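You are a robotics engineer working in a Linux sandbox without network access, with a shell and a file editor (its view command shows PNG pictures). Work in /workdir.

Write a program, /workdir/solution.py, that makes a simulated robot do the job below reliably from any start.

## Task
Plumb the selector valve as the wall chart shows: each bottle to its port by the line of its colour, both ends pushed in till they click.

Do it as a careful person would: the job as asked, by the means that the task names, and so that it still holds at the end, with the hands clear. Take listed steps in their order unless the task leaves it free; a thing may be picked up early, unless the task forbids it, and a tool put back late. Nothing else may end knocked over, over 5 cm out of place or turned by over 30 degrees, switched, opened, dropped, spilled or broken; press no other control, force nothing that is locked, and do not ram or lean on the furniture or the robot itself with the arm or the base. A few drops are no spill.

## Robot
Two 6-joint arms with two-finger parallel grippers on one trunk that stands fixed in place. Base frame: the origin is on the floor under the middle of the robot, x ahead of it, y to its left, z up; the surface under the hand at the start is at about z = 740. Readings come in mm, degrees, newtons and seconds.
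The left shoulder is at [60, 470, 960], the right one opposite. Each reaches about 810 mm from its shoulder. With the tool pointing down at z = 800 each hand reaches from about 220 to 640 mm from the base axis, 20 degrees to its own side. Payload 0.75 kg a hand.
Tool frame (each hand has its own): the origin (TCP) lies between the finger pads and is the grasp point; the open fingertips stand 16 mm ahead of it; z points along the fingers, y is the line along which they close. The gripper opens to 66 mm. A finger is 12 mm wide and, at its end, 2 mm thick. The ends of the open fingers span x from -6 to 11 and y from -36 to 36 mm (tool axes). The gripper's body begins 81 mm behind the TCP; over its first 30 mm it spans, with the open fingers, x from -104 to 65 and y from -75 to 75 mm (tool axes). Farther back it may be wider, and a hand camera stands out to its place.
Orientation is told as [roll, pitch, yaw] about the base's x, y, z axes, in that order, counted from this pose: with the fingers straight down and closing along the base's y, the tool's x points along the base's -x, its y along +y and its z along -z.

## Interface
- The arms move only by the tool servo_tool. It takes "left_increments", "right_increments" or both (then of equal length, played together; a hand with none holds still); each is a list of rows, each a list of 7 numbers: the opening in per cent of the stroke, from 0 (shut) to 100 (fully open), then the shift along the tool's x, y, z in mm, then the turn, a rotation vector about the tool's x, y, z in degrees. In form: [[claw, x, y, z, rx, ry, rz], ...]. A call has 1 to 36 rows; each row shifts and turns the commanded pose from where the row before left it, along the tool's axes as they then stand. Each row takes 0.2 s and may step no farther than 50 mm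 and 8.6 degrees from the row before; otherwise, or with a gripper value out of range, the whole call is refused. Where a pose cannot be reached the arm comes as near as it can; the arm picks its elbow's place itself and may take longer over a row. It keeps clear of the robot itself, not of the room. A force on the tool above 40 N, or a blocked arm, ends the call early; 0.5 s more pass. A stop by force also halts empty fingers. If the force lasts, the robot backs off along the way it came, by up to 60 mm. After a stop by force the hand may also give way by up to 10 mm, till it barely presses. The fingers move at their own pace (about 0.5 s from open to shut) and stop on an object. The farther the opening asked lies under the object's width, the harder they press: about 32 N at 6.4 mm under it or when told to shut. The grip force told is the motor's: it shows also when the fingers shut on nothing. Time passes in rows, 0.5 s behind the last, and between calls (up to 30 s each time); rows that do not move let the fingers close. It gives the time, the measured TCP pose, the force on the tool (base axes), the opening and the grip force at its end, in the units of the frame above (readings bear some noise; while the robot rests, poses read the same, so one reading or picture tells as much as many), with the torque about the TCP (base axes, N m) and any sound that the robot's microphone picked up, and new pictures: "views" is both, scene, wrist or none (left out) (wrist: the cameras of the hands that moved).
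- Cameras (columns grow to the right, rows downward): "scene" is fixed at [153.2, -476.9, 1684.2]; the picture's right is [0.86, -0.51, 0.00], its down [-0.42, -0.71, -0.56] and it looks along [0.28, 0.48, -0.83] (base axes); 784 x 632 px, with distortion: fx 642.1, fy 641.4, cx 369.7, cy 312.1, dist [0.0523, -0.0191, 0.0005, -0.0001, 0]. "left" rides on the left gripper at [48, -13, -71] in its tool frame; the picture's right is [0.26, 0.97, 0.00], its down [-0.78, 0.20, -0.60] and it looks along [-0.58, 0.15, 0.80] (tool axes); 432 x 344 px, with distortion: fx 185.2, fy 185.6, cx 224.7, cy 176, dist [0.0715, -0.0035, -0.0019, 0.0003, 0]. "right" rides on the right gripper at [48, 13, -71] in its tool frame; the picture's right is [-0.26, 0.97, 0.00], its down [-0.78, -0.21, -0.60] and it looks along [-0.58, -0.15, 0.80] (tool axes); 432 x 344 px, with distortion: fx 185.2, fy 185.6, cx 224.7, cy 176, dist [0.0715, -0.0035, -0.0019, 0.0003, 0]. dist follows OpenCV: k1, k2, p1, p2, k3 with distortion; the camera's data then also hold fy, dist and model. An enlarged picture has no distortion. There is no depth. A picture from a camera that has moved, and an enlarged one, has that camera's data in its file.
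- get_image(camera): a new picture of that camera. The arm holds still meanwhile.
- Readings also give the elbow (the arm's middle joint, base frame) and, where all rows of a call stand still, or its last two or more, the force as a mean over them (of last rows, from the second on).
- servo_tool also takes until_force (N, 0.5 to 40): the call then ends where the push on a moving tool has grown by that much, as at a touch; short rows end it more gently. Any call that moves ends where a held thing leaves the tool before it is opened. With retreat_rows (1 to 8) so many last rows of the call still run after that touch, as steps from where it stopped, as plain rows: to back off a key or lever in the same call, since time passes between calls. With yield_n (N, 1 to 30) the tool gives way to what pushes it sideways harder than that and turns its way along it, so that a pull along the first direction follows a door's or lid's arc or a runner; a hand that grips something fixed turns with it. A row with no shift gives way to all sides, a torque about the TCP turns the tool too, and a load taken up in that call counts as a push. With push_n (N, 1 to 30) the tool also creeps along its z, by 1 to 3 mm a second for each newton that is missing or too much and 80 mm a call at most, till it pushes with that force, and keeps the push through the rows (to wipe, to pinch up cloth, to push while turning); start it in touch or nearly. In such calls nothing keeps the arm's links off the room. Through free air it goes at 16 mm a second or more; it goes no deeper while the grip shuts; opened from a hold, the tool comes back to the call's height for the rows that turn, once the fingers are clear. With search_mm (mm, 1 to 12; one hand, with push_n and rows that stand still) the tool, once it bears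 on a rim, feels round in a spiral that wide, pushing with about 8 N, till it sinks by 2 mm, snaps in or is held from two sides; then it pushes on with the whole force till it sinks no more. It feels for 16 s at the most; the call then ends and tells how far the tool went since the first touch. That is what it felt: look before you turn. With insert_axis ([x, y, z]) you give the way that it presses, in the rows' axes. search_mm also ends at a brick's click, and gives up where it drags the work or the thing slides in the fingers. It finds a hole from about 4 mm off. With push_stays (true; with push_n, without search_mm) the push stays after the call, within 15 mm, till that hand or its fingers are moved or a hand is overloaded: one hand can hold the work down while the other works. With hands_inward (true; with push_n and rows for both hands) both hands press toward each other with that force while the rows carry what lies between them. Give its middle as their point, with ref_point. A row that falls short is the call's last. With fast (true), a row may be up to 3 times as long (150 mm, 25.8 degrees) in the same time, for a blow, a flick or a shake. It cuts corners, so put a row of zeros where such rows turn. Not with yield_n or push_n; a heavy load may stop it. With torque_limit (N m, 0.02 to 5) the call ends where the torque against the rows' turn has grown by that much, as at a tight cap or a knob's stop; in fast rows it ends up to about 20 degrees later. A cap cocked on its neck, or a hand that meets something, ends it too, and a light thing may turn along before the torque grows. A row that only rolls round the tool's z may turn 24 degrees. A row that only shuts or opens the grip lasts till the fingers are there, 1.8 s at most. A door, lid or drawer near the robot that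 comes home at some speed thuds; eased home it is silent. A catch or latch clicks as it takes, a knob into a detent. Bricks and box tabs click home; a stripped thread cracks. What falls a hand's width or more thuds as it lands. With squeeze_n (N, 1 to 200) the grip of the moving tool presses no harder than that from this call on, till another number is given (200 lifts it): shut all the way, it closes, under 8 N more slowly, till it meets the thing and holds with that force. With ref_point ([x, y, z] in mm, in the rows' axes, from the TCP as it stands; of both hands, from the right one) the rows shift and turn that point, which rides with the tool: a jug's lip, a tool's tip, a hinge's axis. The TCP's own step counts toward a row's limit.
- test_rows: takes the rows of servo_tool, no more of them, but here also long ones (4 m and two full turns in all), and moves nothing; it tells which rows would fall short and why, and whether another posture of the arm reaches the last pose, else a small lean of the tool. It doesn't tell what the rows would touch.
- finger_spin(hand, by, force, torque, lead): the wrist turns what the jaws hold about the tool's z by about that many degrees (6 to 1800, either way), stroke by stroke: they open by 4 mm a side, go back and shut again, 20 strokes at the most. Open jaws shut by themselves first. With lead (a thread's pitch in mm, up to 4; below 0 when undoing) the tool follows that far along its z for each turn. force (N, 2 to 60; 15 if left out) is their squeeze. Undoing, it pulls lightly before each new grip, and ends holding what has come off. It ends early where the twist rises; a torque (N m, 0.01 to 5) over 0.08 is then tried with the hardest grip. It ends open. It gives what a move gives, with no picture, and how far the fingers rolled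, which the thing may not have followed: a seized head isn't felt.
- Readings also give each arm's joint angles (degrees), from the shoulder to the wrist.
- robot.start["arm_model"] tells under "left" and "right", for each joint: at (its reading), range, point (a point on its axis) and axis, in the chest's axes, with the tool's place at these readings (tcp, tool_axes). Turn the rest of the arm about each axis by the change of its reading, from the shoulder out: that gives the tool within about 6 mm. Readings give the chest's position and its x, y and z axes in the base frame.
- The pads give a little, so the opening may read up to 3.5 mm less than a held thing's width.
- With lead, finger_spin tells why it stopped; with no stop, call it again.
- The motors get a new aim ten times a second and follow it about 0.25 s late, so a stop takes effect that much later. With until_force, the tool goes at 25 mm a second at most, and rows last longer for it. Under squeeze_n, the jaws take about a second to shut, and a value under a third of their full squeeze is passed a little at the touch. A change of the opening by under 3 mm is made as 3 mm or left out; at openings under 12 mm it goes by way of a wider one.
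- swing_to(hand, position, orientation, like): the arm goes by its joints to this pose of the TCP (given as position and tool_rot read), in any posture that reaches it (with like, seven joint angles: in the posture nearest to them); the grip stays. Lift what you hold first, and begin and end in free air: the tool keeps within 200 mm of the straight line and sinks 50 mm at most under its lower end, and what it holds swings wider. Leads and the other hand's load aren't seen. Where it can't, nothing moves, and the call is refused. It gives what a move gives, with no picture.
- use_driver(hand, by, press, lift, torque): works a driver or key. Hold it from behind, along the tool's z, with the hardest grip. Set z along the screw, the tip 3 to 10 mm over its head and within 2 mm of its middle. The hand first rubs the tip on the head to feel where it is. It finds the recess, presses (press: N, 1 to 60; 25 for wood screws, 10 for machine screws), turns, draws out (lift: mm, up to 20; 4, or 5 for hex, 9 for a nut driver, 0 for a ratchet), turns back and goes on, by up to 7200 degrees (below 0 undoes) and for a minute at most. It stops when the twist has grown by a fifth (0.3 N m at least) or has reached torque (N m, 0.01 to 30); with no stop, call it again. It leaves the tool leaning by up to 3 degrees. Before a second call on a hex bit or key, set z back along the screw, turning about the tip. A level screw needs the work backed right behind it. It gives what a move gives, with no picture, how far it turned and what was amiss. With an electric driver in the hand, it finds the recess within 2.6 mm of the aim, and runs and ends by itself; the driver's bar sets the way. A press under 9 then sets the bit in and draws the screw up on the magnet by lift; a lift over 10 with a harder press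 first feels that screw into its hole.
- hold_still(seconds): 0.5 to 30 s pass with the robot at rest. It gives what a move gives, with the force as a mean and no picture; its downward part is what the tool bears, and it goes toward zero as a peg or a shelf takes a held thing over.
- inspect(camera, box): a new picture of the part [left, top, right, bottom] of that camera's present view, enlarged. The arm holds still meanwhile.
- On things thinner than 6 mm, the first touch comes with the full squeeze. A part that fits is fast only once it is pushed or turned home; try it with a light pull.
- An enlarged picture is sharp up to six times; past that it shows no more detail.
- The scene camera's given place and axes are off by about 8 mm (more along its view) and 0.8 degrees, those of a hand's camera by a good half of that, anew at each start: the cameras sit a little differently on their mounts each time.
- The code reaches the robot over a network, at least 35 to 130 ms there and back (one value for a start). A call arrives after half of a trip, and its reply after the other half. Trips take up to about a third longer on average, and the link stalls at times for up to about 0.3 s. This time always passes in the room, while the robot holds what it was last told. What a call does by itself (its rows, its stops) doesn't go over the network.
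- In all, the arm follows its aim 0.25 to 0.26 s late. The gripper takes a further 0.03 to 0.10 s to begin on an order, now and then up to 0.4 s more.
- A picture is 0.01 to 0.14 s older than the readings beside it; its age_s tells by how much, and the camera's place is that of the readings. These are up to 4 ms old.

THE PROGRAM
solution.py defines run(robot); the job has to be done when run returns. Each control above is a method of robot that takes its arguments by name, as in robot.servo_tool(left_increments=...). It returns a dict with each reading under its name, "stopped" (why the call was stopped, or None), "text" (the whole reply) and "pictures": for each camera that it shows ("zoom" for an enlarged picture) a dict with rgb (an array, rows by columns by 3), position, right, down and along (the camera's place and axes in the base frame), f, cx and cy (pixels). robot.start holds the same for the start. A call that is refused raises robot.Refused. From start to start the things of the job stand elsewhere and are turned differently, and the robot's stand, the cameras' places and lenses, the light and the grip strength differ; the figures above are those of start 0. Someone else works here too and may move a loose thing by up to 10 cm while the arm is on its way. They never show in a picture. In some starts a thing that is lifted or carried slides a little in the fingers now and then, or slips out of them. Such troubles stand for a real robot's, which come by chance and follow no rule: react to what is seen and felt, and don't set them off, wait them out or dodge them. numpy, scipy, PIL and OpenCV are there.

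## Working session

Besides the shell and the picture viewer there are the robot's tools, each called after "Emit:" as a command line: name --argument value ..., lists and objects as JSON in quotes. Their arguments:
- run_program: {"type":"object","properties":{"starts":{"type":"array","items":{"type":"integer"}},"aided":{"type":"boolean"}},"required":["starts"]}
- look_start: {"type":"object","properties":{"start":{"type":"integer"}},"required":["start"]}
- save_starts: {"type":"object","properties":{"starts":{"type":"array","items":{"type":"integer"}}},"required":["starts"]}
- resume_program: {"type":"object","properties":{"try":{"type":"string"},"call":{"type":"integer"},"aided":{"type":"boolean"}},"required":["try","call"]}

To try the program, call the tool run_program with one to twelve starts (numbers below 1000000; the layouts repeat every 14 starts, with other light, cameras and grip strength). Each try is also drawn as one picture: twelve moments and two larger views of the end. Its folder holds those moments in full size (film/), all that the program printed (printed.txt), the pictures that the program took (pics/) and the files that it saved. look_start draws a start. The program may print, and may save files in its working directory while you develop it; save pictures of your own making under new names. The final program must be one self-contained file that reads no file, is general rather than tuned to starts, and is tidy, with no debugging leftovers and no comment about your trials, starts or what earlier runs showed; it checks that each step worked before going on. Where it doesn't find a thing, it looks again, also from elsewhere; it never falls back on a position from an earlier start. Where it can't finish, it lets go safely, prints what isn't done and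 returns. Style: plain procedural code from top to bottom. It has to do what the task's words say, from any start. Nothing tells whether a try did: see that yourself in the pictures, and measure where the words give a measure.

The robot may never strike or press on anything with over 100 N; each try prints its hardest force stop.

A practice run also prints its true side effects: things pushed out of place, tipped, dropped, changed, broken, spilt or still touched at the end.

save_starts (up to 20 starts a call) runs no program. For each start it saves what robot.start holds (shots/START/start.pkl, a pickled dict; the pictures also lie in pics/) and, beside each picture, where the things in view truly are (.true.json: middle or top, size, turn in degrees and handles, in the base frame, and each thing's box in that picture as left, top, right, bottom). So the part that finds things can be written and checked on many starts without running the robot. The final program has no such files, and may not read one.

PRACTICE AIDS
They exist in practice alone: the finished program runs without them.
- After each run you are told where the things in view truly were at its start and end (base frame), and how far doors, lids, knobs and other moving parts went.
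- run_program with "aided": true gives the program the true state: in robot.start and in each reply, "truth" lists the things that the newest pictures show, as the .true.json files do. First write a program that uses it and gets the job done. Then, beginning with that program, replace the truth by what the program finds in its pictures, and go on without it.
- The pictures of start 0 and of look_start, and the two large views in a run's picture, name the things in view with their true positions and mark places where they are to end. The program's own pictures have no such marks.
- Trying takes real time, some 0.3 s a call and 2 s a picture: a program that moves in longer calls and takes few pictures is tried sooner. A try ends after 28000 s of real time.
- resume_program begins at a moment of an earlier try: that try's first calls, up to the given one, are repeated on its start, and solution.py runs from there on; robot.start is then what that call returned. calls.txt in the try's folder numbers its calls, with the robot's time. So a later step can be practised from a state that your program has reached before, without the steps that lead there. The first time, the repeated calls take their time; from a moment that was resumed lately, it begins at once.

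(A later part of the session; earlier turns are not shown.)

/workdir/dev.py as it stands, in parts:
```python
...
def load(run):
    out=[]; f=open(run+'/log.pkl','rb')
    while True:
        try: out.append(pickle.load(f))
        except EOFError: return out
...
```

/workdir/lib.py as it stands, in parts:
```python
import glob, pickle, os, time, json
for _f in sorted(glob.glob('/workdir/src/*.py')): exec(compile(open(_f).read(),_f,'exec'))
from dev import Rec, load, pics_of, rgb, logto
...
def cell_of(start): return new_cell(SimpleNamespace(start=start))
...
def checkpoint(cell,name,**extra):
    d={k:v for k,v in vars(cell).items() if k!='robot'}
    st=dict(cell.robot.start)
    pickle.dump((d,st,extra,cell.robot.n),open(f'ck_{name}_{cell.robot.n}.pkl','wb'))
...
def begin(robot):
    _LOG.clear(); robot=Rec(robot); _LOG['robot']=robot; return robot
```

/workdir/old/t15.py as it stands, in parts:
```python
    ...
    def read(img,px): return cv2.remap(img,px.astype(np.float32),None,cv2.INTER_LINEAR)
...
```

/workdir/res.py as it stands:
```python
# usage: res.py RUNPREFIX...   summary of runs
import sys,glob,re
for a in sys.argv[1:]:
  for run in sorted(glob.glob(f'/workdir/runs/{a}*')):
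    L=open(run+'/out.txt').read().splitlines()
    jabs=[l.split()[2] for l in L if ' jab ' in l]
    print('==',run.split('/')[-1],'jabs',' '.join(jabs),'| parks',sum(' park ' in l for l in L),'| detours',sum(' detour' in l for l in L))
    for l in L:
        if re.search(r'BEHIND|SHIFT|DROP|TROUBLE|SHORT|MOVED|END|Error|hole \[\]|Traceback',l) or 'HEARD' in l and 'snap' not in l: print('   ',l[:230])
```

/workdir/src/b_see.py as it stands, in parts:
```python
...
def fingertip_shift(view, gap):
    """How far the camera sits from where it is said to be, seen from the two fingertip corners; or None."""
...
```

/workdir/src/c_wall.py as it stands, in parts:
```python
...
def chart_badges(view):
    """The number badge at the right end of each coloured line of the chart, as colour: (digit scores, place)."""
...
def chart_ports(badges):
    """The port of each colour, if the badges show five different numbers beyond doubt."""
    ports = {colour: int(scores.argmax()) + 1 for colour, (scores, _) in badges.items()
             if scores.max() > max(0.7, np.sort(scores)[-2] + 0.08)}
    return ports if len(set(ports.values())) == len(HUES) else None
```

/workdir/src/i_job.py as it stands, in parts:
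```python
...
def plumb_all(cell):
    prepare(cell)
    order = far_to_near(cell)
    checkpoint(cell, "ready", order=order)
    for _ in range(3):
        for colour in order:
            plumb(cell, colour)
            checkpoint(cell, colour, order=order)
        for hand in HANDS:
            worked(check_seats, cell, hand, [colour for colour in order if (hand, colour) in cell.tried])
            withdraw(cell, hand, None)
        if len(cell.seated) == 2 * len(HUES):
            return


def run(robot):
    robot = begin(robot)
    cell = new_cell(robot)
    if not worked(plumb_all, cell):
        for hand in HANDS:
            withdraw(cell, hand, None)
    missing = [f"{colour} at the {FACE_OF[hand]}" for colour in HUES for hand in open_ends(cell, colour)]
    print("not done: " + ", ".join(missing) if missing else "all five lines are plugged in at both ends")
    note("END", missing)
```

```bash
cd /workdir && cat > scanst.py <<'E'
import sys; sys.path.insert(0,'/workdir')
from lib import *
from multiprocessing import Pool
def job(k):
    s=pickle.load(open(f'shots/{k}/start.pkl','rb')); cell=cell_of(s); row=[k]
    for h in HANDS:
        a=cell.arms[h]; v=cell.lenses[h]; sh=fingertip_shift(v,a.gap)
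        row+=list(a.mount[0]+sh) if sh is not None else [np.nan]*3
        im=s['pictures'][h]['rgb'].astype(np.float32)
        row+=[np.percentile(im.mean(2),75), cell.white[h][0]/cell.white[h][2], (im.min(2)>250).mean()*100]
    b=chart_badges(cell.lenses['scene']); p=chart_ports(b)
    row.append(0 if p is None else 1 if p=={'yellow': 1, 'blue': 5, 'red': 2, 'green': 4, 'purple': 3} else -1)
    return row
with Pool(8) as P: R=np.array(P.map(job,range(int(sys.argv[1]),int(sys.argv[2]))))
np.save('scanst.npy',R)
names='k Lx Ly Lz Lbright Lcast Lsat Rx Ry Rz Rbright Rcast Rsat chart'.split()
for j,n in enumerate(names[1:-1],1):
    o=[i for i in np.argsort(R[:,j]) if np.isfinite(R[i,j])]
    print(n.ljust(8),'low',[(int(R[i,0]),round(float(R[i,j]),2)) for i in o[:3]],'high',[(int(R[i,0]),round(float(R[i,j]),2)) for i in o[-3:]],'nan',len(R)-len(o))
print('chart',[(int(r[0]),int(r[-1])) for r in R if r[-1]!=1])
E
python scanst.py 200 300
```

```text
Lx       low [(211, 39.5), (204, 39.66), (269, 39.91)] high [(238, 55.5), (264, 56.93), (253, 57.08)] nan 2
Ly       low [(292, -18.62), (255, -18.26), (297, -17.79)] high [(272, -6.88), (260, -5.27), (236, -4.07)] nan 2
Lz       low [(285, -80.01), (267, -79.63), (239, -78.86)] high [(245, -61.68), (263, -61.65), (289, -59.11)] nan 2
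Lbright  low [(209, 123.33), (202, 127.0), (287, 128.0)] high [(249, 215.0), (252, 220.67), (248, 227.33)] nan 0
Lcast    low [(226, 0.86), (256, 0.87), (223, 0.9)] high [(219, 1.19), (250, 1.29), (291, 1.31)] nan 0
Lsat     low [(200, 0.0), (201, 0.0), (202, 0.0)] high [(248, 0.03), (259, 1.74), (213, 5.39)] nan 0
Rx       low [(209, 36.38), (279, 38.76), (288, 39.67)] high [(237, 54.31), (210, 55.37), (202, 57.37)] nan 7
Ry       low [(252, 5.73), (283, 6.86), (236, 7.0)] high [(274, 17.82), (232, 17.88), (204, 18.57)] nan 7
Rz       low [(256, -83.18), (275, -82.39), (264, -80.14)] high [(216, -63.81), (241, -63.72), (279, -60.3)] nan 7
Rbright  low [(294, 137.0), (230, 139.67), (251, 140.0)] high [(284, 210.33), (263, 215.0), (286, 225.67)] nan 0
Rcast    low [(238, 0.81), (221, 0.93), (259, 0.94)] high [(298, 1.14), (296, 1.14), (214, 1.16)] nan 0
Rsat     low [(200, 0.0), (201, 0.0), (206, 0.0)] high [(233, 1.38), (218, 1.54), (286, 4.23)] nan 0
chart [(201, 0), (202, 0), (206, 0), (208, 0), (218, 0), (219, 0), (221, 0), (232, 0), (240, 0), (241, 0), (252, 0), (255, 0), (257, 0), (260, 0), (265, 0), (267, 0), (271, 0), (272, 0), (276, 0), (283, 0), (292, 0), (293, 0), (297, 0), (299, 0)]
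```

Emit:
run_program --starts '[292,236,204,209,202,248,291,238,286,289,256,213]'

```text
start 292: the program ran to its end; ended at 621 s after 486 calls; force stops 0; side effects: none; picture: runs/048_start292/film.png
truly, at the start (base frame, mm): green line middle [270.0, 68.0, 743.0]; green connector middle [249.0, 308.0, 747.0], turned 1.0 degrees; green connector middle [291.0, -171.0, 747.0], turned -3.0 degrees; red line middle [326.0, 54.0, 743.0]; red connector middle [313.0, 295.0, 747.0], turned -10.0 degrees; red connector middle [339.0, -186.0, 747.0], turned -2.0 degrees; purple line middle [367.0, 107.0, 743.0]; purple connector middle [354.0, 347.0, 747.0], turned -4.0 degrees; purple connector middle [379.0, -134.0, 747.0], turned -2.0 degrees; yellow line middle [407.0, 73.0, 743.0]; yellow connector middle [405.0, 314.0, 747.0], turned -6.0 degrees; yellow connector middle [409.0, -168.0, 747.0], turned -6.0 degrees; blue line middle [454.0, 138.0, 743.0]; blue connector middle [475.0, 377.0, 747.0], turned -11.0 degrees; blue connector middle [432.0, -102.0, 747.0], turned -12.0 degrees; bottle station middle [587.0, 235.0, 826.0], turned -77.0 degrees
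truly, at the end (base frame, mm): green line middle [425.0, 50.0, 763.0]; green connector middle [525.0, 220.0, 780.0], turned 95.0 degrees; green connector middle [511.0, -119.0, 780.0], turned 126.0 degrees; red line middle [419.0, 138.0, 762.0]; red connector middle [503.0, 318.0, 780.0], turned -29.0 degrees; red connector middle [509.0, -33.0, 780.0], turned -96.0 degrees; purple line middle [412.0, 30.0, 756.0]; purple connector middle [549.0, 123.0, 779.0], turned -50.0 degrees; purple connector middle [509.0, -77.0, 779.0], turned -152.0 degrees; yellow line middle [400.0, 133.0, 756.0]; yellow connector middle [515.0, 269.0, 780.0], turned -12.0 degrees; yellow connector middle [507.0, 10.0, 780.0], turned -91.0 degrees; blue line middle [431.0, 2.0, 756.0]; blue connector middle [537.0, 172.0, 780.0], turned -40.0 degrees; blue connector middle [511.0, -162.0, 780.0], turned -109.0 degrees; bottle station middle [589.0, 235.0, 826.0], turned -77.0 degrees
all five lines are plugged in at both ends

start 236: the program ran to its end; ended at 605 s after 473 calls; force stops 0; side effects: none; picture: runs/048_start236/film.png
truly, at the start (base frame, mm): green line middle [270.0, 69.0, 743.0]; green connector middle [249.0, 308.0, 747.0], turned 1.0 degrees; green connector middle [291.0, -171.0, 747.0], turned -3.0 degrees; red line middle [326.0, 55.0, 743.0]; red connector middle [313.0, 295.0, 747.0], turned -9.0 degrees; red connector middle [339.0, -186.0, 747.0], turned -2.0 degrees; purple line middle [367.0, 107.0, 743.0]; purple connector middle [354.0, 347.0, 747.0], turned -4.0 degrees; purple connector middle [379.0, -134.0, 747.0], turned -2.0 degrees; yellow line middle [407.0, 73.0, 743.0]; yellow connector middle [405.0,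 314.0, 747.0], turned -6.0 degrees; yellow connector middle [409.0, -167.0, 747.0], turned -6.0 degrees; blue line middle [454.0, 138.0, 743.0]; blue connector middle [475.0, 378.0, 747.0], turned -11.0 degrees; blue connector middle [432.0, -102.0, 747.0], turned -12.0 degrees; bottle station middle [587.0, 235.0, 826.0], turned -77.0 degrees
truly, at the end (base frame, mm): green line middle [424.0, 51.0, 763.0]; green connector middle [525.0, 221.0, 780.0], turned 68.0 degrees; green connector middle [509.0, -119.0, 780.0], turned -171.0 degrees; red line middle [418.0, 138.0, 762.0]; red connector middle [502.0, 318.0, 779.0], turned -13.0 degrees; red connector middle [509.0, -33.0, 780.0], turned -96.0 degrees; purple line middle [411.0, 28.0, 756.0]; purple connector middle [546.0, 124.0, 780.0], turned -64.0 degrees; purple connector middle [509.0, -76.0, 780.0], turned 179.0 degrees; yellow line middle [401.0, 134.0, 756.0]; yellow connector middle [514.0, 270.0, 780.0], turned 27.0 degrees; yellow connector middle [508.0, 10.0, 780.0], turned -90.0 degrees; blue line middle [430.0, 1.0, 756.0]; blue connector middle [535.0, 172.0, 779.0], turned -23.0 degrees; blue connector middle [510.0, -162.0, 780.0], turned -98.0 degrees; bottle station middle [587.0, 235.0, 826.0], turned -77.0 degrees
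all five lines are plugged in at both ends

start 204: the program ran to its end; ended at 647 s after 493 calls; force stops 0; side effects: none; picture: runs/048_start204/film.png
truly, at the start (base frame, mm): green line middle [236.0, 55.0, 743.0]; green connector middle [233.0, 296.0, 747.0], turned -4.0 degrees; green connector middle [238.0, -186.0, 747.0], turned -8.0 degrees; red line middle [265.0, 126.0, 743.0]; red connector middle [257.0, 366.0, 747.0], turned -10.0 degrees; red connector middle [274.0, -115.0, 747.0], turned -3.0 degrees; purple line middle [311.0, 42.0, 743.0]; purple connector middle [318.0, 282.0, 747.0], turned -9.0 degrees; purple connector middle [304.0, -199.0, 747.0], turned -6.0 degrees; yellow line middle [362.0, 112.0, 743.0]; yellow connector middle [358.0, 353.0, 747.0], turned -6.0 degrees; yellow connector middle [365.0, -129.0, 747.0], turned -5.0 degrees; blue line middle [457.0, 139.0, 743.0]; blue connector middle [470.0, 380.0, 747.0], turned -9.0 degrees; blue connector middle [444.0, -101.0, 747.0], turned -10.0 degrees; selector valve middle [577.0, -76.0, 797.0], turned -86.0 degrees
truly, at the end (base frame, mm): green line middle [443.0, 49.0, 765.0]; green connector middle [555.0, 211.0, 780.0], turned 74.0 degrees; green connector middle [515.0, -123.0, 780.0], turned 138.0 degrees; red line middle [442.0, 138.0, 763.0]; red connector middle [546.0, 311.0, 780.0], turned -68.0 degrees; red connector middle [510.0, -37.0, 780.0], turned -95.0 degrees; purple line middle [423.0, 29.0, 756.0]; purple connector middle [565.0, 112.0, 780.0], turned -80.0 degrees; purple connector middle [512.0, -80.0, 780.0], turned -66.0 degrees; yellow line middle [420.0, 139.0, 756.0]; yellow connector middle [551.0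, 261.0, 780.0], turned 42.0 degrees; yellow connector middle [507.0, 6.0, 780.0], turned -87.0 degrees; blue line middle [446.0, 8.0, 756.0]; blue connector middle [561.0, 161.0, 779.0], turned 45.0 degrees; blue connector middle [518.0, -166.0, 780.0], turned 116.0 degrees; rotor plate middle [385.0, -515.0, 744.0], turned -90.0 degrees
all five lines are plugged in at both ends

start 209: the program ran to its end; ended at 574 s after 458 calls; force stops 0; side effects: none; picture: runs/048_start209/film.png
truly, at the start (base frame, mm): green line middle [236.0, 53.0, 743.0]; green connector middle [223.0, 293.0, 747.0], turned -1.0 degrees; green connector middle [248.0, -188.0, 747.0], turned -5.0 degrees; red line middle [284.0, 49.0, 743.0]; red connector middle [285.0, 290.0, 747.0], turned -13.0 degrees; red connector middle [282.0, -192.0, 747.0], turned -6.0 degrees; purple line middle [326.0, 17.0, 743.0]; purple connector middle [328.0, 257.0, 747.0], turned -8.0 degrees; purple connector middle [324.0, -224.0, 747.0], turned -5.0 degrees; yellow line middle [359.0, 40.0, 743.0]; yellow connector middle [359.0, 281.0, 747.0], turned -9.0 degrees; yellow connector middle [359.0, -201.0, 747.0], turned -8.0 degrees; blue line middle [398.0, 42.0, 743.0]; blue connector middle [397.0, 283.0, 747.0], turned -5.0 degrees; blue connector middle [399.0, -199.0, 747.0], turned -7.0 degrees; bottle station middle [492.0, 180.0, 826.0], turned -93.0 degrees
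truly, at the end (base frame, mm): green line middle [347.0, 35.0, 762.0]; green connector middle [428.0, 183.0, 780.0], turned -142.0 degrees; green connector middle [463.0, -133.0, 780.0], turned 81.0 degrees; red line middle [368.0, 119.0, 768.0]; red connector middle [432.0, 282.0, 780.0], turned 94.0 degrees; red connector middle [489.0, -51.0, 779.0], turned -119.0 degrees; purple line middle [334.0, 8.0, 757.0]; purple connector middle [423.0, 83.0, 780.0], turned 27.0 degrees; purple connector middle [476.0, -92.0, 780.0], turned -153.0 degrees; yellow line middle [356.0, 107.0, 760.0]; yellow connector middle [430.0, 232.0, 780.0], turned 1.0 degrees; yellow connector middle [502.0, -11.0, 780.0], turned -107.0 degrees; blue line middle [336.0, -12.0, 756.0]; blue connector middle [424.0, 133.0, 780.0], turned 17.0 degrees; blue connector middle [449.0, -174.0, 779.0], turned -161.0 degrees; bottle station middle [492.0, 180.0, 826.0], turned -93.0 degrees
all five lines are plugged in at both ends

start 202: the program ran to its end; ended at 583 s after 457 calls; force stops 0; side effects: none; picture: runs/048_start202/film.png
truly, at the start (base frame, mm): green line middle [255.0, -26.0, 743.0]; green connector middle [258.0, 214.0, 747.0], turned -10.0 degrees; green connector middle [258.0, -266.0, 747.0], turned -4.0 degrees; red line middle [307.0, -98.0, 743.0]; red connector middle [324.0, 138.0, 747.0], turned -20.0 degrees; red connector middle [333.0, -337.0, 747.0], turned 4.0 degrees; purple line middle [370.0, -65.0, 743.0]; purple connector middle [363.0, 176.0, 747.0], turned -5.0 degrees; purple connector middle [378.0, -306.0, 747.0], turned -3.0 degrees; yellow line middle [409.0, -60.0, 743.0]; yellow connector middle [409.0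, 181.0, 747.0], turned -9.0 degrees; yellow connector middle [409.0, -301.0, 747.0], turned -8.0 degrees; blue line middle [457.0, -102.0, 743.0]; blue connector middle [459.0, 139.0, 747.0], turned -6.0 degrees; blue connector middle [453.0, -343.0, 747.0], turned -8.0 degrees; selector valve middle [567.0, -216.0, 797.0], turned -81.0 degrees
truly, at the end (base frame, mm): green line middle [423.0, -98.0, 766.0]; green connector middle [506.0, 74.0, 780.0], turned 77.0 degrees; green connector middle [511.0, -269.0, 780.0], turned 101.0 degrees; red line middle [424.0, -6.0, 766.0]; red connector middle [510.0, 174.0, 780.0], turned -74.0 degrees; red connector middle [497.0, -184.0, 780.0], turned -150.0 degrees; purple line middle [388.0, -129.0, 755.0]; purple connector middle [501.0, -25.0, 780.0], turned -88.0 degrees; purple connector middle [504.0, -226.0, 780.0], turned 144.0 degrees; yellow line middle [394.0, -7.0, 755.0]; yellow connector middle [508.0, 125.0, 780.0], turned -25.0 degrees; yellow connector middle [490.0, -141.0, 780.0], turned 128.0 degrees; blue line middle [425.0, -148.0, 756.0]; blue connector middle [504.0, 24.0, 780.0], turned -79.0 degrees; blue connector middle [518.0, -311.0, 780.0], turned 101.0 degrees; selector valve middle [568.0, -216.0, 797.0], turned -81.0 degrees
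all five lines are plugged in at both ends

start 248: the program ran to its end; ended at 616 s after 496 calls; force stops 0; side effects: none; picture: runs/048_start248/film.png
truly, at the start (base frame, mm): green line middle [222.0, -102.0, 743.0]; green connector middle [220.0, 139.0, 747.0], turned -4.0 degrees; green connector middle [224.0, -342.0, 747.0], turned -8.0 degrees; red line middle [274.0, -87.0, 743.0]; red connector middle [285.0, 153.0, 747.0], turned -15.0 degrees; red connector middle [263.0, -328.0, 747.0], turned -8.0 degrees; purple line middle [329.0, -42.0, 743.0]; purple connector middle [329.0, 199.0, 747.0], turned -7.0 degrees; purple connector middle [330.0, -283.0, 747.0], turned -5.0 degrees; yellow line middle [359.0, -60.0, 743.0]; yellow connector middle [359.0, 181.0, 747.0], turned -9.0 degrees; yellow connector middle [359.0, -301.0, 747.0], turned -8.0 degrees; blue line middle [391.0, -107.0, 743.0]; blue connector middle [394.0, 134.0, 747.0], turned -6.0 degrees; blue connector middle [388.0, -347.0, 747.0], turned -8.0 degrees; bottle station middle [568.0, 85.0, 826.0], turned -68.0 degrees
truly, at the end (base frame, mm): green line middle [389.0, -86.0, 762.0]; green connector middle [509.0, 61.0, 779.0], turned -60.0 degrees; green connector middle [476.0, -250.0, 780.0], turned -149.0 degrees; red line middle [390.0, -12.0, 761.0]; red connector middle [509.0, -171.0, 780.0], turned -156.0 degrees; purple line middle [401.0, -111.0, 760.0]; purple connector middle [492.0, -211.0, 780.0], turned -117.0 degrees; yellow line middle [394.0, -25.0, 757.0]; yellow connector middle [524.0, -131.0, 779.0], turned -166.0 degrees; blue line middle [392.0, -129.0, 757.0]; blue connector middle [460.0, -290.0, 780.0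], turned -133.0 degrees; selector valve middle [552.0, -235.0, 797.0], turned -112.0 degrees; bottle station middle [569.0, 85.0, 826.0], turned -68.0 degrees
all five lines are plugged in at both ends

start 291: the program ran to its end; ended at 640 s after 491 calls; force stops 0; side effects: none; picture: runs/048_start291/film.png
truly, at the start (base frame, mm): green line middle [311.0, -94.0, 743.0]; green connector middle [295.0, 146.0, 747.0], turned 0.0 degrees; green connector middle [328.0, -334.0, 747.0], turned -4.0 degrees; red line middle [375.0, -71.0, 743.0]; red connector middle [372.0, 170.0, 747.0], turned -12.0 degrees; red connector middle [378.0, -312.0, 747.0], turned -5.0 degrees; purple line middle [419.0, -87.0, 743.0]; purple connector middle [415.0, 154.0, 747.0], turned -6.0 degrees; purple connector middle [424.0, -327.0, 747.0], turned -4.0 degrees; yellow line middle [454.0, -11.0, 743.0]; yellow connector middle [443.0, 230.0, 747.0], turned -4.0 degrees; yellow connector middle [466.0, -251.0, 747.0], turned -3.0 degrees; blue line middle [495.0, -104.0, 743.0]; blue connector middle [489.0, 137.0, 747.0], turned -4.0 degrees; blue connector middle [502.0, -345.0, 747.0], turned -5.0 degrees; selector valve middle [613.0, -220.0, 797.0], turned -87.0 degrees
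truly, at the end (base frame, mm): green line middle [461.0, -104.0, 764.0]; green connector middle [561.0, 60.0, 780.0], turned -81.0 degrees; green connector middle [552.0, -267.0, 780.0], turned -145.0 degrees; red line middle [459.0, -14.0, 761.0]; red connector middle [549.0, 159.0, 780.0], turned 41.0 degrees; red connector middle [547.0, -181.0, 780.0], turned -122.0 degrees; purple line middle [443.0, -131.0, 756.0]; purple connector middle [573.0, -39.0, 779.0], turned -82.0 degrees; purple connector middle [550.0, -224.0, 780.0], turned -108.0 degrees; yellow line middle [460.0, -48.0, 755.0]; yellow connector middle [555.0, 109.0, 779.0], turned -62.0 degrees; yellow connector middle [544.0, -139.0, 780.0], turned -108.0 degrees; blue line middle [465.0, -148.0, 757.0]; blue connector middle [568.0, 10.0, 779.0], turned -79.0 degrees; blue connector middle [555.0, -310.0, 780.0], turned 96.0 degrees; selector valve middle [614.0, -220.0, 797.0], turned -86.0 degrees
all five lines are plugged in at both ends

start 238: the program ran to its end; ended at 613 s after 493 calls; force stops 0; side effects: none; picture: runs/048_start238/film.png
truly, at the start (base frame, mm): green line middle [237.0, 9.0, 743.0]; green connector middle [227.0, 250.0, 747.0], turned -2.0 degrees; green connector middle [247.0, -232.0, 747.0], turned -6.0 degrees; red line middle [272.0, -30.0, 743.0]; red connector middle [261.0, 210.0, 747.0], turned -10.0 degrees; red connector middle [283.0, -271.0, 747.0], turned -3.0 degrees; purple line middle [327.0, -22.0, 743.0]; purple connector middle [325.0, 219.0, 747.0], turned -7.0 degrees; purple connector middle [328.0, -263.0, 747.0], turned -4.0 degrees; yellow line middle [358.0, -55.0, 743.0]; yellow connector middle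 [356.0, 186.0, 747.0], turned -7.0 degrees; yellow connector middle [359.0, -295.0, 747.0], turned -6.0 degrees; blue line middle [395.0, -23.0, 743.0]; blue connector middle [392.0, 218.0, 747.0], turned -5.0 degrees; blue connector middle [397.0, -263.0, 747.0], turned -6.0 degrees; bottle station middle [538.0, 138.0, 826.0], turned -62.0 degrees
truly, at the end (base frame, mm): green line middle [416.0, -72.0, 762.0]; green connector middle [483.0, 107.0, 780.0], turned 32.0 degrees; green connector middle [543.0, -212.0, 780.0], turned 108.0 degrees; red line middle [392.0, 7.0, 761.0]; red connector middle [434.0, 194.0, 780.0], turned -10.0 degrees; red connector middle [532.0, -127.0, 779.0], turned -130.0 degrees; purple line middle [417.0, -98.0, 757.0]; purple connector middle [531.0, 20.0, 780.0], turned -61.0 degrees; purple connector middle [538.0, -169.0, 780.0], turned -156.0 degrees; yellow line middle [386.0, -4.0, 756.0]; yellow connector middle [459.0, 151.0, 780.0], turned 37.0 degrees; yellow connector middle [526.0, -84.0, 780.0], turned -158.0 degrees; blue line middle [431.0, -117.0, 756.0]; blue connector middle [507.0, 63.0, 780.0], turned -58.0 degrees; blue connector middle [549.0, -255.0, 780.0], turned -106.0 degrees; bottle station middle [539.0, 138.0, 826.0], turned -61.0 degrees
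all five lines are plugged in at both ends

start 286: the program ran to its end; ended at 719 s after 540 calls; force stops 0; side effects: none; picture: runs/048_start286/film.png
truly, at the start (base frame, mm): green line middle [255.0, -26.0, 743.0]; green connector middle [258.0, 214.0, 747.0], turned -10.0 degrees; green connector middle [258.0, -266.0, 747.0], turned -4.0 degrees; red line middle [307.0, -98.0, 743.0]; red connector middle [324.0, 138.0, 747.0], turned -20.0 degrees; red connector middle [333.0, -337.0, 747.0], turned 4.0 degrees; purple line middle [370.0, -65.0, 743.0]; purple connector middle [363.0, 176.0, 747.0], turned -5.0 degrees; purple connector middle [378.0, -306.0, 747.0], turned -3.0 degrees; yellow line middle [409.0, -60.0, 743.0]; yellow connector middle [409.0, 181.0, 747.0], turned -9.0 degrees; yellow connector middle [409.0, -301.0, 747.0], turned -8.0 degrees; blue line middle [457.0, -102.0, 743.0]; blue connector middle [459.0, 139.0, 747.0], turned -6.0 degrees; blue connector middle [453.0, -343.0, 747.0], turned -8.0 degrees; bottle station middle [570.0, 72.0, 826.0], turned -92.0 degrees
truly, at the end (base frame, mm): green line middle [424.0, -99.0, 766.0]; green connector middle [507.0, 74.0, 780.0], turned -46.0 degrees; green connector middle [513.0, -270.0, 780.0], turned 126.0 degrees; red line middle [424.0, -9.0, 766.0]; red connector middle [510.0, 173.0, 780.0], turned -15.0 degrees; red connector middle [498.0, -185.0, 780.0], turned -46.0 degrees; purple line middle [390.0, -131.0, 755.0]; purple connector middle [503.0, -26.0, 779.0], turned -87.0 degrees; purple connector middle [506.0, -227.0, 780.0], turned -70.0 degrees; yellow line middle [394.0, -9.0, 755.0]; yellow connector middle [508.0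, 124.0, 779.0], turned 27.0 degrees; yellow connector middle [490.0, -143.0, 780.0], turned -140.0 degrees; blue line middle [427.0, -150.0, 756.0]; blue connector middle [505.0, 24.0, 780.0], turned -82.0 degrees; blue connector middle [521.0, -312.0, 780.0], turned 104.0 degrees; selector valve middle [569.0, -216.0, 797.0], turned -80.0 degrees
all five lines are plugged in at both ends

start 289: the program ran to its end; ended at 628 s after 511 calls; force stops 0; side effects: none; picture: runs/048_start289/film.png
truly, at the start (base frame, mm): green line middle [221.0, -35.0, 743.0]; green connector middle [200.0, 205.0, 747.0], turned 1.0 degrees; green connector middle [242.0, -275.0, 747.0], turned -3.0 degrees; red line middle [276.0, -46.0, 743.0]; red connector middle [265.0, 194.0, 747.0], turned -10.0 degrees; red connector middle [287.0, -287.0, 747.0], turned -3.0 degrees; purple line middle [311.0, -31.0, 743.0]; purple connector middle [296.0, 209.0, 747.0], turned -4.0 degrees; purple connector middle [326.0, -272.0, 747.0], turned -1.0 degrees; yellow line middle [359.0, -10.0, 743.0]; yellow connector middle [359.0, 231.0, 747.0], turned -9.0 degrees; yellow connector middle [359.0, -251.0, 747.0], turned -8.0 degrees; blue line middle [422.0, -60.0, 743.0]; blue connector middle [452.0, 179.0, 747.0], turned -13.0 degrees; blue connector middle [392.0, -299.0, 747.0], turned -14.0 degrees; bottle station middle [568.0, 145.0, 826.0], turned -79.0 degrees
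truly, at the end (base frame, mm): green line middle [384.0, -17.0, 762.0]; green connector middle [505.0, 132.0, 780.0], turned 41.0 degrees; green connector middle [458.0, -195.0, 779.0], turned -151.0 degrees; red line middle [393.0, 64.0, 762.0]; red connector middle [486.0, 231.0, 780.0], turned 91.0 degrees; red connector middle [487.0, -114.0, 780.0], turned -163.0 degrees; purple line middle [382.0, -34.0, 757.0]; purple connector middle [524.0, 35.0, 780.0], turned -79.0 degrees; purple connector middle [473.0, -154.0, 779.0], turned -170.0 degrees; yellow line middle [386.0, 57.0, 757.0]; yellow connector middle [496.0, 182.0, 780.0], turned 57.0 degrees; yellow connector middle [502.0, -73.0, 780.0], turned -116.0 degrees; blue line middle [382.0, -63.0, 756.0]; blue connector middle [515.0, 83.0, 780.0], turned 40.0 degrees; blue connector middle [444.0, -235.0, 780.0], turned 95.0 degrees; selector valve middle [534.0, -176.0, 797.0], turned -110.0 degrees
all five lines are plugged in at both ends

start 256: the program ran to its end; ended at 636 s after 478 calls; force stops 0; side effects: none; picture: runs/048_start256/film.png
truly, at the start (base frame, mm): green line middle [208.0, -24.0, 743.0]; green connector middle [195.0, 217.0, 747.0], turned -1.0 degrees; green connector middle [221.0, -264.0, 747.0], turned -5.0 degrees; red line middle [266.0, -55.0, 743.0]; red connector middle [279.0, 186.0, 747.0], turned -12.0 degrees; red connector middle [252.0, -295.0, 747.0], turned -7.0 degrees; purple line middle [294.0, 11.0, 743.0]; purple connector middle [324.0, 250.0, 747.0], turned -15.0 degrees; purple connector middle [264.0, -228.0, 747.0], turned -10.0 degrees; yellow line middle [358.0, -20.0, 743.0]; yellow connector middle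 [362.0, 221.0, 747.0], turned -8.0 degrees; yellow connector middle [354.0, -261.0, 747.0], turned -7.0 degrees; blue line middle [439.0, -54.0, 743.0]; blue connector middle [460.0, 186.0, 747.0], turned -11.0 degrees; blue connector middle [418.0, -294.0, 747.0], turned -12.0 degrees; selector valve middle [551.0, -169.0, 797.0], turned -101.0 degrees
truly, at the end (base frame, mm): green line middle [406.0, -18.0, 762.0]; green connector middle [516.0, 129.0, 780.0], turned -20.0 degrees; green connector middle [480.0, -199.0, 779.0], turned -160.0 degrees; red line middle [427.0, 71.0, 766.0]; red connector middle [531.0, 228.0, 780.0], turned -120.0 degrees; red connector middle [496.0, -115.0, 780.0], turned 180.0 degrees; purple line middle [379.0, -40.0, 755.0]; purple connector middle [501.0, 31.0, 779.0], turned -79.0 degrees; purple connector middle [487.0, -157.0, 780.0], turned 175.0 degrees; yellow line middle [406.0, 70.0, 757.0]; yellow connector middle [525.0, 179.0, 780.0], turned -57.0 degrees; yellow connector middle [505.0, -73.0, 780.0], turned -114.0 degrees; blue line middle [397.0, -67.0, 756.0]; blue connector middle [509.0, 80.0, 780.0], turned 58.0 degrees; blue connector middle [472.0, -241.0, 780.0], turned 144.0 degrees; selector valve middle [552.0, -170.0, 797.0], turned -101.0 degrees
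all five lines are plugged in at both ends

start 213: the program ran to its end; ended at 648 s after 495 calls; force stops 0; side effects: none; picture: runs/048_start213/film.png
truly, at the start (base frame, mm): green line middle [213.0, 49.0, 743.0]; green connector middle [225.0, 289.0, 747.0], turned -7.0 degrees; green connector middle [200.0, -192.0, 747.0], turned -11.0 degrees; red line middle [257.0, 82.0, 743.0]; red connector middle [264.0, 323.0, 747.0], turned -14.0 degrees; red connector middle [249.0, -159.0, 747.0], turned -7.0 degrees; purple line middle [301.0, 107.0, 743.0]; purple connector middle [302.0, 347.0, 747.0], turned -7.0 degrees; purple connector middle [301.0, -134.0, 747.0], turned -5.0 degrees; yellow line middle [341.0, 75.0, 743.0]; yellow connector middle [340.0, 316.0, 747.0], turned -7.0 degrees; yellow connector middle [343.0, -165.0, 747.0], turned -6.0 degrees; blue line middle [392.0, 111.0, 743.0]; blue connector middle [385.0, 352.0, 747.0], turned -4.0 degrees; blue connector middle [399.0, -130.0, 747.0], turned -5.0 degrees; selector valve middle [528.0, -65.0, 797.0], turned -101.0 degrees
truly, at the end (base frame, mm): green line middle [419.0, 96.0, 766.0]; green connector middle [547.0, 240.0, 780.0], turned 70.0 degrees; green connector middle [457.0, -95.0, 780.0], turned -132.0 degrees; red line middle [446.0, 185.0, 767.0]; red connector middle [575.0, 335.0, 780.0], turned 78.0 degrees; red connector middle [473.0, -11.0, 780.0], turned -104.0 degrees; purple line middle [381.0, 78.0, 755.0]; purple connector middle [518.0, 144.0, 780.0], turned 8.0 degrees; purple connector middle [465.0, -53.0, 780.0], turned -134.0 degrees; yellow line middle [420.0, 191.0, 756.0]; yellow connector middle [561.0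, 288.0, 780.0], turned 72.0 degrees; yellow connector middle [480.0, 31.0, 779.0], turned -101.0 degrees; blue line middle [406.0, 49.0, 757.0]; blue connector middle [532.0, 192.0, 780.0], turned -51.0 degrees; blue connector middle [449.0, -137.0, 780.0], turned -141.0 degrees; rotor plate middle [385.0, -515.0, 744.0], turned -90.0 degrees
all five lines are plugged in at both ends
```

```bash
cd /workdir && python res.py 048 | cut -c1-200
```

```text
== 048_start202 jabs 11 9.5 8 9.5 9.5 8 8 8 11 9.5 | parks 0 | detours 0
    457 END []
== 048_start204 jabs 9.5 9.5 9.5 9.5 8 8 8 9.5 9.5 11 | parks 1 | detours 0
    493 END []
== 048_start209 jabs 9.5 11 8 16 11 11 6.5 14 11 12.5 | parks 1 | detours 0
    190    FACE MOVED [501.99 -97.41 788.95]
    458 END []
== 048_start213 jabs 8 11 8 12.5 9.5 11 8 12.5 8 11 | parks 2 | detours 0
    495 END []
== 048_start236 jabs 14 8 8 9.5 9.5 8 8 9.5 11 11 | parks 0 | detours 0
    473 END []
== 048_start238 jabs 16 8 14 11 21 9.5 12.5 11 14 11 | parks 1 | detours 0
    493 END []
== 048_start248 jabs 16 9.5 14 11 12.5 11 12.5 11 12.5 11 | parks 2 | detours 0
    496 END []
== 048_start256 jabs 8 11 8 11 9.5 11 6.5 11 8 9.5 | parks 2 | detours 0
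    478 END []
== 048_start286 jabs 16 11 9.5 8 16 8 9.5 8 9.5 8 | parks 2 | detours 0
    540 END []
== 048_start289 jabs 12.5 11 9.5 12.5 16 11 12.5 11 11 14 | parks 2 | detours 0
    511 END []
== 048_start291 jabs 12.5 9.5 11 8 9.5 8 9.5 8 11 9.5 | parks 1 | detours 0
    491 END []
== 048_start292 jabs 11 11 8 9.5 18 11 8 9.5 9.5 11 | parks 0 | detours 0
    486 END []
```

View /workdir/runs/048_start248/film.png

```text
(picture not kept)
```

```bash
cd /workdir && cat > build.py <<'E'
import glob,re,ast,builtins
text='\n'.join(open(f).read() for f in sorted(glob.glob('/workdir/src/*.py')))
out=[]
for l in text.splitlines():
    s=l.strip()
    if re.match(r'(if .*: )?note\(',s) or s.startswith('checkpoint(') or s=='robot = begin(robot)': continue
    out.append(l.rstrip())
text='\n'.join(out)+'\n'
text=re.sub(r'\n{4,}','\n\n\n',text)
open('/workdir/final.py','w').write(text)
tree=ast.parse(text)
names=[n.id for n in ast.walk(tree) if isinstance(n,ast.Name) and isinstance(n.ctx,ast.Load)]
defined=set()
for n in tree.body:
    if isinstance(n,(ast.FunctionDef,ast.ClassDef)): defined.add(n.name)
    if isinstance(n,ast.Assign): defined|={m.id for t in n.targets for m in ast.walk(t) if isinstance(m,ast.Name)}
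    if isinstance(n,(ast.Import,ast.ImportFrom)): defined|={a.asname or a.name for a in n.names}
print('unused globals',defined-set(names))
for f in tree.body:
    if isinstance(f,ast.FunctionDef):
        st={n.id for n in ast.walk(f) if isinstance(n,ast.Name) and isinstance(n.ctx,ast.Store)}|{a.arg for n in ast.walk(f) if isinstance(n,ast.arguments) for a in n.args}|{n.name for n in ast.walk(f) if isinstance(n,(ast.FunctionDef,ast.ExceptHandler)) and n is not f and n.name}
        ld={n.id for n in ast.walk(f) if isinstance(n,ast.Name) and isinstance(n.ctx,ast.Load)}
        if st-ld-{'_'}: print('unused in',f.name,st-ld-{'_'})
        if ld-st-defined-set(dir(builtins)): print('undefined in',f.name,ld-st-defined-set(dir(builtins)))
        if st&defined: print('shadows in',f.name,st&defined)
print(len(text.splitlines()),'lines; longest',max(map(len,text.splitlines())),'; over 130:',sum(len(l)>130 for l in text.splitlines()),'; over 120:',sum(len(l)>120 for l in text.splitlines()))
E
python build.py; grep -n "note\|checkpoint\|begin(" final.py; python res.py 038_start30; grep -n "standing" runs/038_start30/out.txt | head -30 | cut -c1-80
```

```text
unused globals {'linear_sum_assignment', 'STROKE'}
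shadows in solve {'miss'}
shadows in fit_plug {'run'}
shadows in plug_guesses {'other'}
unused in face_guesses {'blob'}
unused in chart_badges {'count'}
undefined in call {'arguments'}
undefined in worked {'arguments'}
1526 lines; longest 148 ; over 130: 14 ; over 120: 40
656:    """Use one of the robot's moving controls, and note what it reads and hears."""
== 038_start30 jabs 8 14 8 9.5 8 8 8 9.5 8 9.5 11 11 9.5 | parks 2 | detours 0
    305    FACE MOVED [534.87 215.45 790.34]
    482    HEARD pop
    553    HEARD pop
    605    HEARD pop
    631    FACE MOVED [532.69 215.61 790.34]
    652 END []
40:94    standing left yellow [ 0.06  1.22 -1.9 ] 1.68
62:122    standing right yellow [ 0.5   1.57 -3.42] 1.75
98:170    standing left blue [ 0.1   1.02 -1.79] 1.69
117:195    standing right blue [-1.01  1.83  0.35] 1.7
154:250    standing left purple [-0.68  1.43  0.14] 1.64
172:274    standing right purple [ 0.06  1.34 -0.7 ] 1.69
209:325    standing left red [ 0.23  0.96 -5.51] 1.65
228:350    standing right red [ 0.49  1.48 -2.07] 1.75
282:431    standing left green [-0.16  1.17 -0.73] 1.63
301:456    standing right green [-0.34  2.17  1.12] 1.69
303:459    standing right green [-0.74  1.76  1.09] 1.69
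305:462    standing right green [-0.11  2.19  1.49] 1.71
307:465    standing right green [-0.42  1.94  1.6 ] 1.68
310:471    standing right green [-0.27  2.01  1.29] 1.67
338:508    standing right green [-0.41  1.87 -0.47] 1.69
340:513    standing left blue [0.24 1.12 0.25] 1.69
341:514    standing left green [-0.25  1.28 -0.85] 1.62
342:515    standing left purple [-0.26  1.25  3.34] 1.64
343:516    standing left red [ 0.43  1.29 -5.03] 1.65
344:517    standing left yellow [ 0.12  1.61 -2.9 ] 1.68
346:520    standing left purple [-0.69  0.88  3.49] 1.68
348:523    standing left purple [-0.05  1.54  4.  ] 1.65
351:533    standing right blue [-0.72  1.66  0.82] 1.69
352:534    standing right green [-0.28  1.79 -0.12] 1.67
353:535    standing right purple [ 0.13  1.45 -0.15] 1.69
354:536    standing right red [ 0.34  1.51 -1.84] 1.75
355:537    standing right yellow [ 0.48  1.59 -2.85] 1.76
358:543    standing left purple [-0.48  1.1   3.38] 1.62
386:579    standing left purple [-0.38  1.11  2.06] 1.63
388:582    standing left purple [-0.85  1.09  2.36] 1.68
```

```bash
cd /workdir && cat > tmp5.py <<'E'
import glob,re,sys,numpy as np
for a in sys.argv[1:]:
  for f in sorted(glob.glob(f'runs/{a}*/out.txt')):
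    D={'left':[],'right':[]};Q=[]
    for l in open(f):
        m=re.search(r'standing (\w+) (\w+) \[(.*?)\] ([\d.]+)',l)
        if m: D[m[1]].append(float(m[3].split()[2])); Q.append(float(m[4]))
    print(f.split('/')[1].ljust(16),*[f'{h} n={len(d)} {min(d):.1f} {np.median(d):.1f} {max(d):.1f} |' for h,d in D.items()],min(Q))
E
python tmp5.py 039 042 048; python stats.py 048 042 | tail -30
```

```text
039_start100001  left n=10 -2.1 -1.5 -0.9 | right n=10 -1.7 -1.2 -0.5 | 1.65
039_start234567  left n=10 -1.8 -1.2 -0.7 | right n=10 -1.6 -1.2 -0.5 | 1.63
039_start345680  left n=10 -1.5 -1.2 -0.6 | right n=10 -1.8 -1.2 -0.5 | 1.67
039_start456791  left n=10 -1.9 -1.2 -0.9 | right n=10 -1.7 -1.2 -0.8 | 1.67
039_start567893  left n=10 -1.8 -0.9 0.1 | right n=10 -1.8 -1.1 -0.5 | 1.62
039_start678905  left n=10 -1.9 -1.0 -0.4 | right n=10 -1.9 -1.3 -1.0 | 1.62
039_start789012  left n=10 -1.9 -1.3 -0.5 | right n=10 -1.9 -0.9 0.1 | 1.64
039_start890126  left n=10 -1.8 -0.9 -0.4 | right n=10 -1.9 -1.5 -0.7 | 1.63
042_start2       left n=10 -2.2 -1.8 -1.2 | right n=10 -2.1 -0.5 0.4 | 1.63
042_start26      left n=10 -1.9 -1.0 0.1 | right n=10 -1.6 -1.0 -0.2 | 1.62
042_start29      left n=10 -2.2 -1.3 0.1 | right n=10 -1.7 -1.3 -1.1 | 1.65
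042_start456791  left n=10 -2.3 -1.3 -0.2 | right n=10 -1.5 -1.1 -0.1 | 1.67
048_start202     left n=10 -1.9 -1.3 -0.6 | right n=10 -1.9 -1.3 -0.7 | 1.65
048_start204     left n=10 -2.3 -0.7 0.6 | right n=10 -1.9 -1.2 -0.6 | 1.67
048_start209     left n=10 -2.0 -1.3 0.4 | right n=10 -2.0 -1.2 -0.3 | 1.63
048_start213     left n=10 -2.1 -1.2 -0.5 | right n=10 -1.9 -1.0 0.1 | 1.61
048_start236     left n=10 -2.2 -0.9 0.2 | right n=10 -1.8 -1.2 -0.6 | 1.62
048_start238     left n=10 -1.6 -1.2 0.1 | right n=10 -1.6 -1.2 -0.6 | 1.67
048_start248     left n=10 -1.8 -1.1 -0.2 | right n=10 -2.1 -1.1 0.1 | 1.61
048_start256     left n=10 -2.1 -1.0 -0.2 | right n=10 -1.6 -0.3 0.3 | 1.66
048_start286     left n=10 -1.4 -1.1 -0.6 | right n=10 -2.2 -0.8 -0.2 | 1.67
048_start289     left n=10 -1.9 -1.3 -0.9 | right n=10 -1.8 -1.0 -0.5 | 1.68
048_start291     left n=10 -2.0 -1.4 -0.3 | right n=10 -2.2 -1.3 -0.8 | 1.63
048_start292     left n=10 -1.8 -1.1 0.2 | right n=10 -1.5 -1.1 0.3 | 1.6
048_start292/out 199    held right [ 2.09  0.36 10.81] [   0.51 -150.93   -0.69] 1.79 12.0 [ 0.95  0.13  2.95 -1.82 -0.56 -1.07]
042_start456791/ 447    held right [ 0.43 -0.06 14.2 ] [   0.22 -148.53    3.67] 1.61 12.2 [-0.88 -0.2  -0.38 -4.37  1.38 -5.4 ]
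standing 320
[[-1.17 -1.05 -0.09  0.57  0.74]
 [ 0.38  0.72  1.41  2.08  2.29]
 [-2.3  -2.16 -1.17  0.24  0.61]
 [ 1.6   1.62  1.7   1.77  1.78]]
held 488
[[  -1.34   -0.75    0.92    3.      3.68]
 [  -1.2    -0.79    0.05    1.13    1.73]
 [   7.86   11.86   13.68   16.58   16.98]
 [  -3.46   -2.78    0.      2.36    4.59]
 [-158.15 -154.41 -150.39 -144.46 -141.33]
 [ -11.88   -8.44   -0.14    6.88   12.62]
 [   1.43    1.49    1.72    1.8     1.84]
 [  11.9    12.     12.2    12.53   12.6 ]]
hole 160
[[ 0.81  0.92  0.97  0.98  0.99]
 [-1.74 -1.41 -0.1   0.97  1.5 ]
 [-2.78 -2.59 -0.94  0.59  0.72]]
seen 202
[0.7  0.94 1.71 1.86 1.88]
leeway 480
[ 7.   18.   35.   56.42 60.  ]
plug 537
[1.39 1.52 1.72 1.8  1.81]
jab 160
[[ -0.96  -0.74   0.12   0.84   1.37]
 [ -1.35  -1.08  -0.08   1.02   3.16]
 [-14.1  -10.73  -8.    -5.5   -4.87]]
```

```bash
cd /workdir && awk 'length>124 {print FILENAME": "FNR": "$0}' src/*.py | grep -v "note("
```

```text
src/a_base.py: 23: PLAY = np.array([[-0.12, -1.8, -0.7, -0.18, -0.1, -0.15],      # how far friction and weight let each joint trail its command,
src/a_base.py: 29: HULL = np.concatenate([np.linspace((a[0], side * a[1], a[2]), (b[0], side * b[1], b[2]), 5) for side in (-1, 1) for a, b in (
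src/a_base.py: 30:     ((-6, 16, 16), (-28, 36, -55)), ((11, 16, 16), (28, 36, -55)), ((-22, 0, -78), (-22, 75, -78)), ((22, 0, -78), (22, 75, -78)),
src/a_base.py: 100:     return turn(axis / max(np.linalg.norm(axis), 1e-9) * np.degrees(np.arctan2(np.linalg.norm(axis), unit(start) @ unit(end))))
src/a_base.py: 156:         errors=np.zeros(9), camera_shift=np.zeros(3), play=PLAY.copy(), claw=100.0, held=None, sightings=[], clutter=np.zeros((0, 3)))
src/b_see.py: 105:         shape = cv2.GaussianBlur(((side * y > 0) & (x < -0.4 * np.maximum(side * y - 0.5, 0))).astype(np.float32), (0, 0), 1.2)
src/b_see.py: 136:         front, back, neck, tail = [[x * ahead + radius * side / np.cos(np.pi / 8) for side in (last, corner)] for x, radius in
src/b_see.py: 137:                                    ((PLUG_HALF, PLUG_RADIUS), (-PLUG_HALF, PLUG_RADIUS), (-PLUG_HALF, 3.8), (COLLAR_END, 2.0))]
src/b_see.py: 174:         seen = np.maximum(((eye - edges) * normals).sum(1), ((eye - edges) * next_normals).sum(1)) > 0.05 * np.linalg.norm(eye)
src/b_see.py: 185:         across, along = (np.linalg.norm(slope, axis=-1) for slope in (x * run[:, 1:] - y * run[:, :1], x * run[:, :1] + y * run[:, 1:]))
src/c_face.py: 38:         masks = {colour: cv2.morphologyEx(colour_mask(image, colour, 0.25, int(size / 2) | 3, 0.4), cv2.MORPH_CLOSE, disc(size / 3))
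src/c_face.py: 62:             whole = abs(width - wide) < 2 + slack * wide and abs(blob.sum() / scale ** 2 / wide / high - 1) < 0.12 + 2 * slack
src/c_face.py: 66:             whole = abs(height - high) < 1.5 + 1.5 * slack * high and abs(width - wide) < 3 + slack * high and scores.max() > 0.8 - 2 * slack
src/c_face.py: 83:     shape = cv2.GaussianBlur(np.select([radius < limit for limit in radii], shades, 0).astype(np.float32), (0, 0), (0.2 if close else 0.45) * scale)
src/c_face.py: 84:     score = cv2.matchTemplate(grey, shape, cv2.TM_CCOEFF_NORMED) * (cv2.matchTemplate(grey, shape, cv2.TM_CCOEFF) > 3 * scale ** 2)
src/c_face.py: 94:     pairs = np.array(named + [(complex(*socket_place(kind, index)[:2]), complex(*at)) for index in range(5) for at in sockets])
src/c_face.py: 102:         off = np.abs(seen + factor * (pairs[:, 0] - model) - pairs[:, 1]) / (1.5 + slack * (10 + 0.1 * np.abs(pairs[:, 0] - model)))
src/d_move.py: 103:     call(cell, "swing_to", hand=hand, position=aim[0].tolist(), orientation=orientation.tolist(), like=np.insert(angles, 2, 0.0).tolist())
src/d_move.py: 173:     return min((angles - arm.limits[:, 0]).min(), (arm.limits[:, 1] - angles).min(), angles[2] - 15, 2 * (angles[4] - 10), angles[5] + 55)
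src/e_survey.py: 30:             badges = {colour: max((found[colour] for found in (badges, closer) if colour in found), key=lambda badge: badge[0].max())
src/e_survey.py: 56:     for x, y, z, yaw in ((340, 150, 950, 0), (340, 220, 930, 0), (330, 80, 930, 0), (290, 150, 960, 15), (370, 150, 960, -15)):
src/e_survey.py: 75:         for right, up, out, yaw, tilt, lean in ((0, 70, 130, 0, 20, 10), (-90, 75, 85, -10, 28, 0), (-80, 120, 75, 10, 32, 25),
src/e_survey.py: 76:                                                 (90, 120, 120, -10, 18, 0), (90, 75, 85, 10, 28, 25), (0, 90, 70, 0, 35, -5)):
src/e_survey.py: 121:         poses = [(placed(face, [right, up, out]), tool_axes(heading(-face[1][:, 2]), tilt, -lean * SIDE[hand])) for lean in (0, 12, 25)]
src/f_find.py: 10:          (340, 20, 960, 60, -30), (420, 140, 960, 90, -30), (300, 80, 920, 0, -15))       # x, y outwards, z, heading outwards, tilt
src/g_grip.py: 5:     return sorted(product(tilts, leans, skews), key=lambda style: 0.5 * style[0] + abs(style[1]) + 0.7 * min(abs(style[2]), 30))
src/g_grip.py: 168:         taut, slack = ((position + share * np.array([400 - position[0], out * SIDE[hand], 0]) + (TABLE + 70 - position[2]) * UP, axes)
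src/h_plug.py: 24:     lean = max((-SIDE[hand] * lean for lean in range(-10, 46, 5)), key=lambda lean: min(leeway(lean), 20.0) - 0.3 * abs(lean))
src/h_plug.py: 67:     through, over = (eye + (point - eye) * (PIN_END + out - eye[0]) / (point - eye)[0] for point in (peephole, [PLUG_HALF, 0, PLUG_RADIUS]))
```

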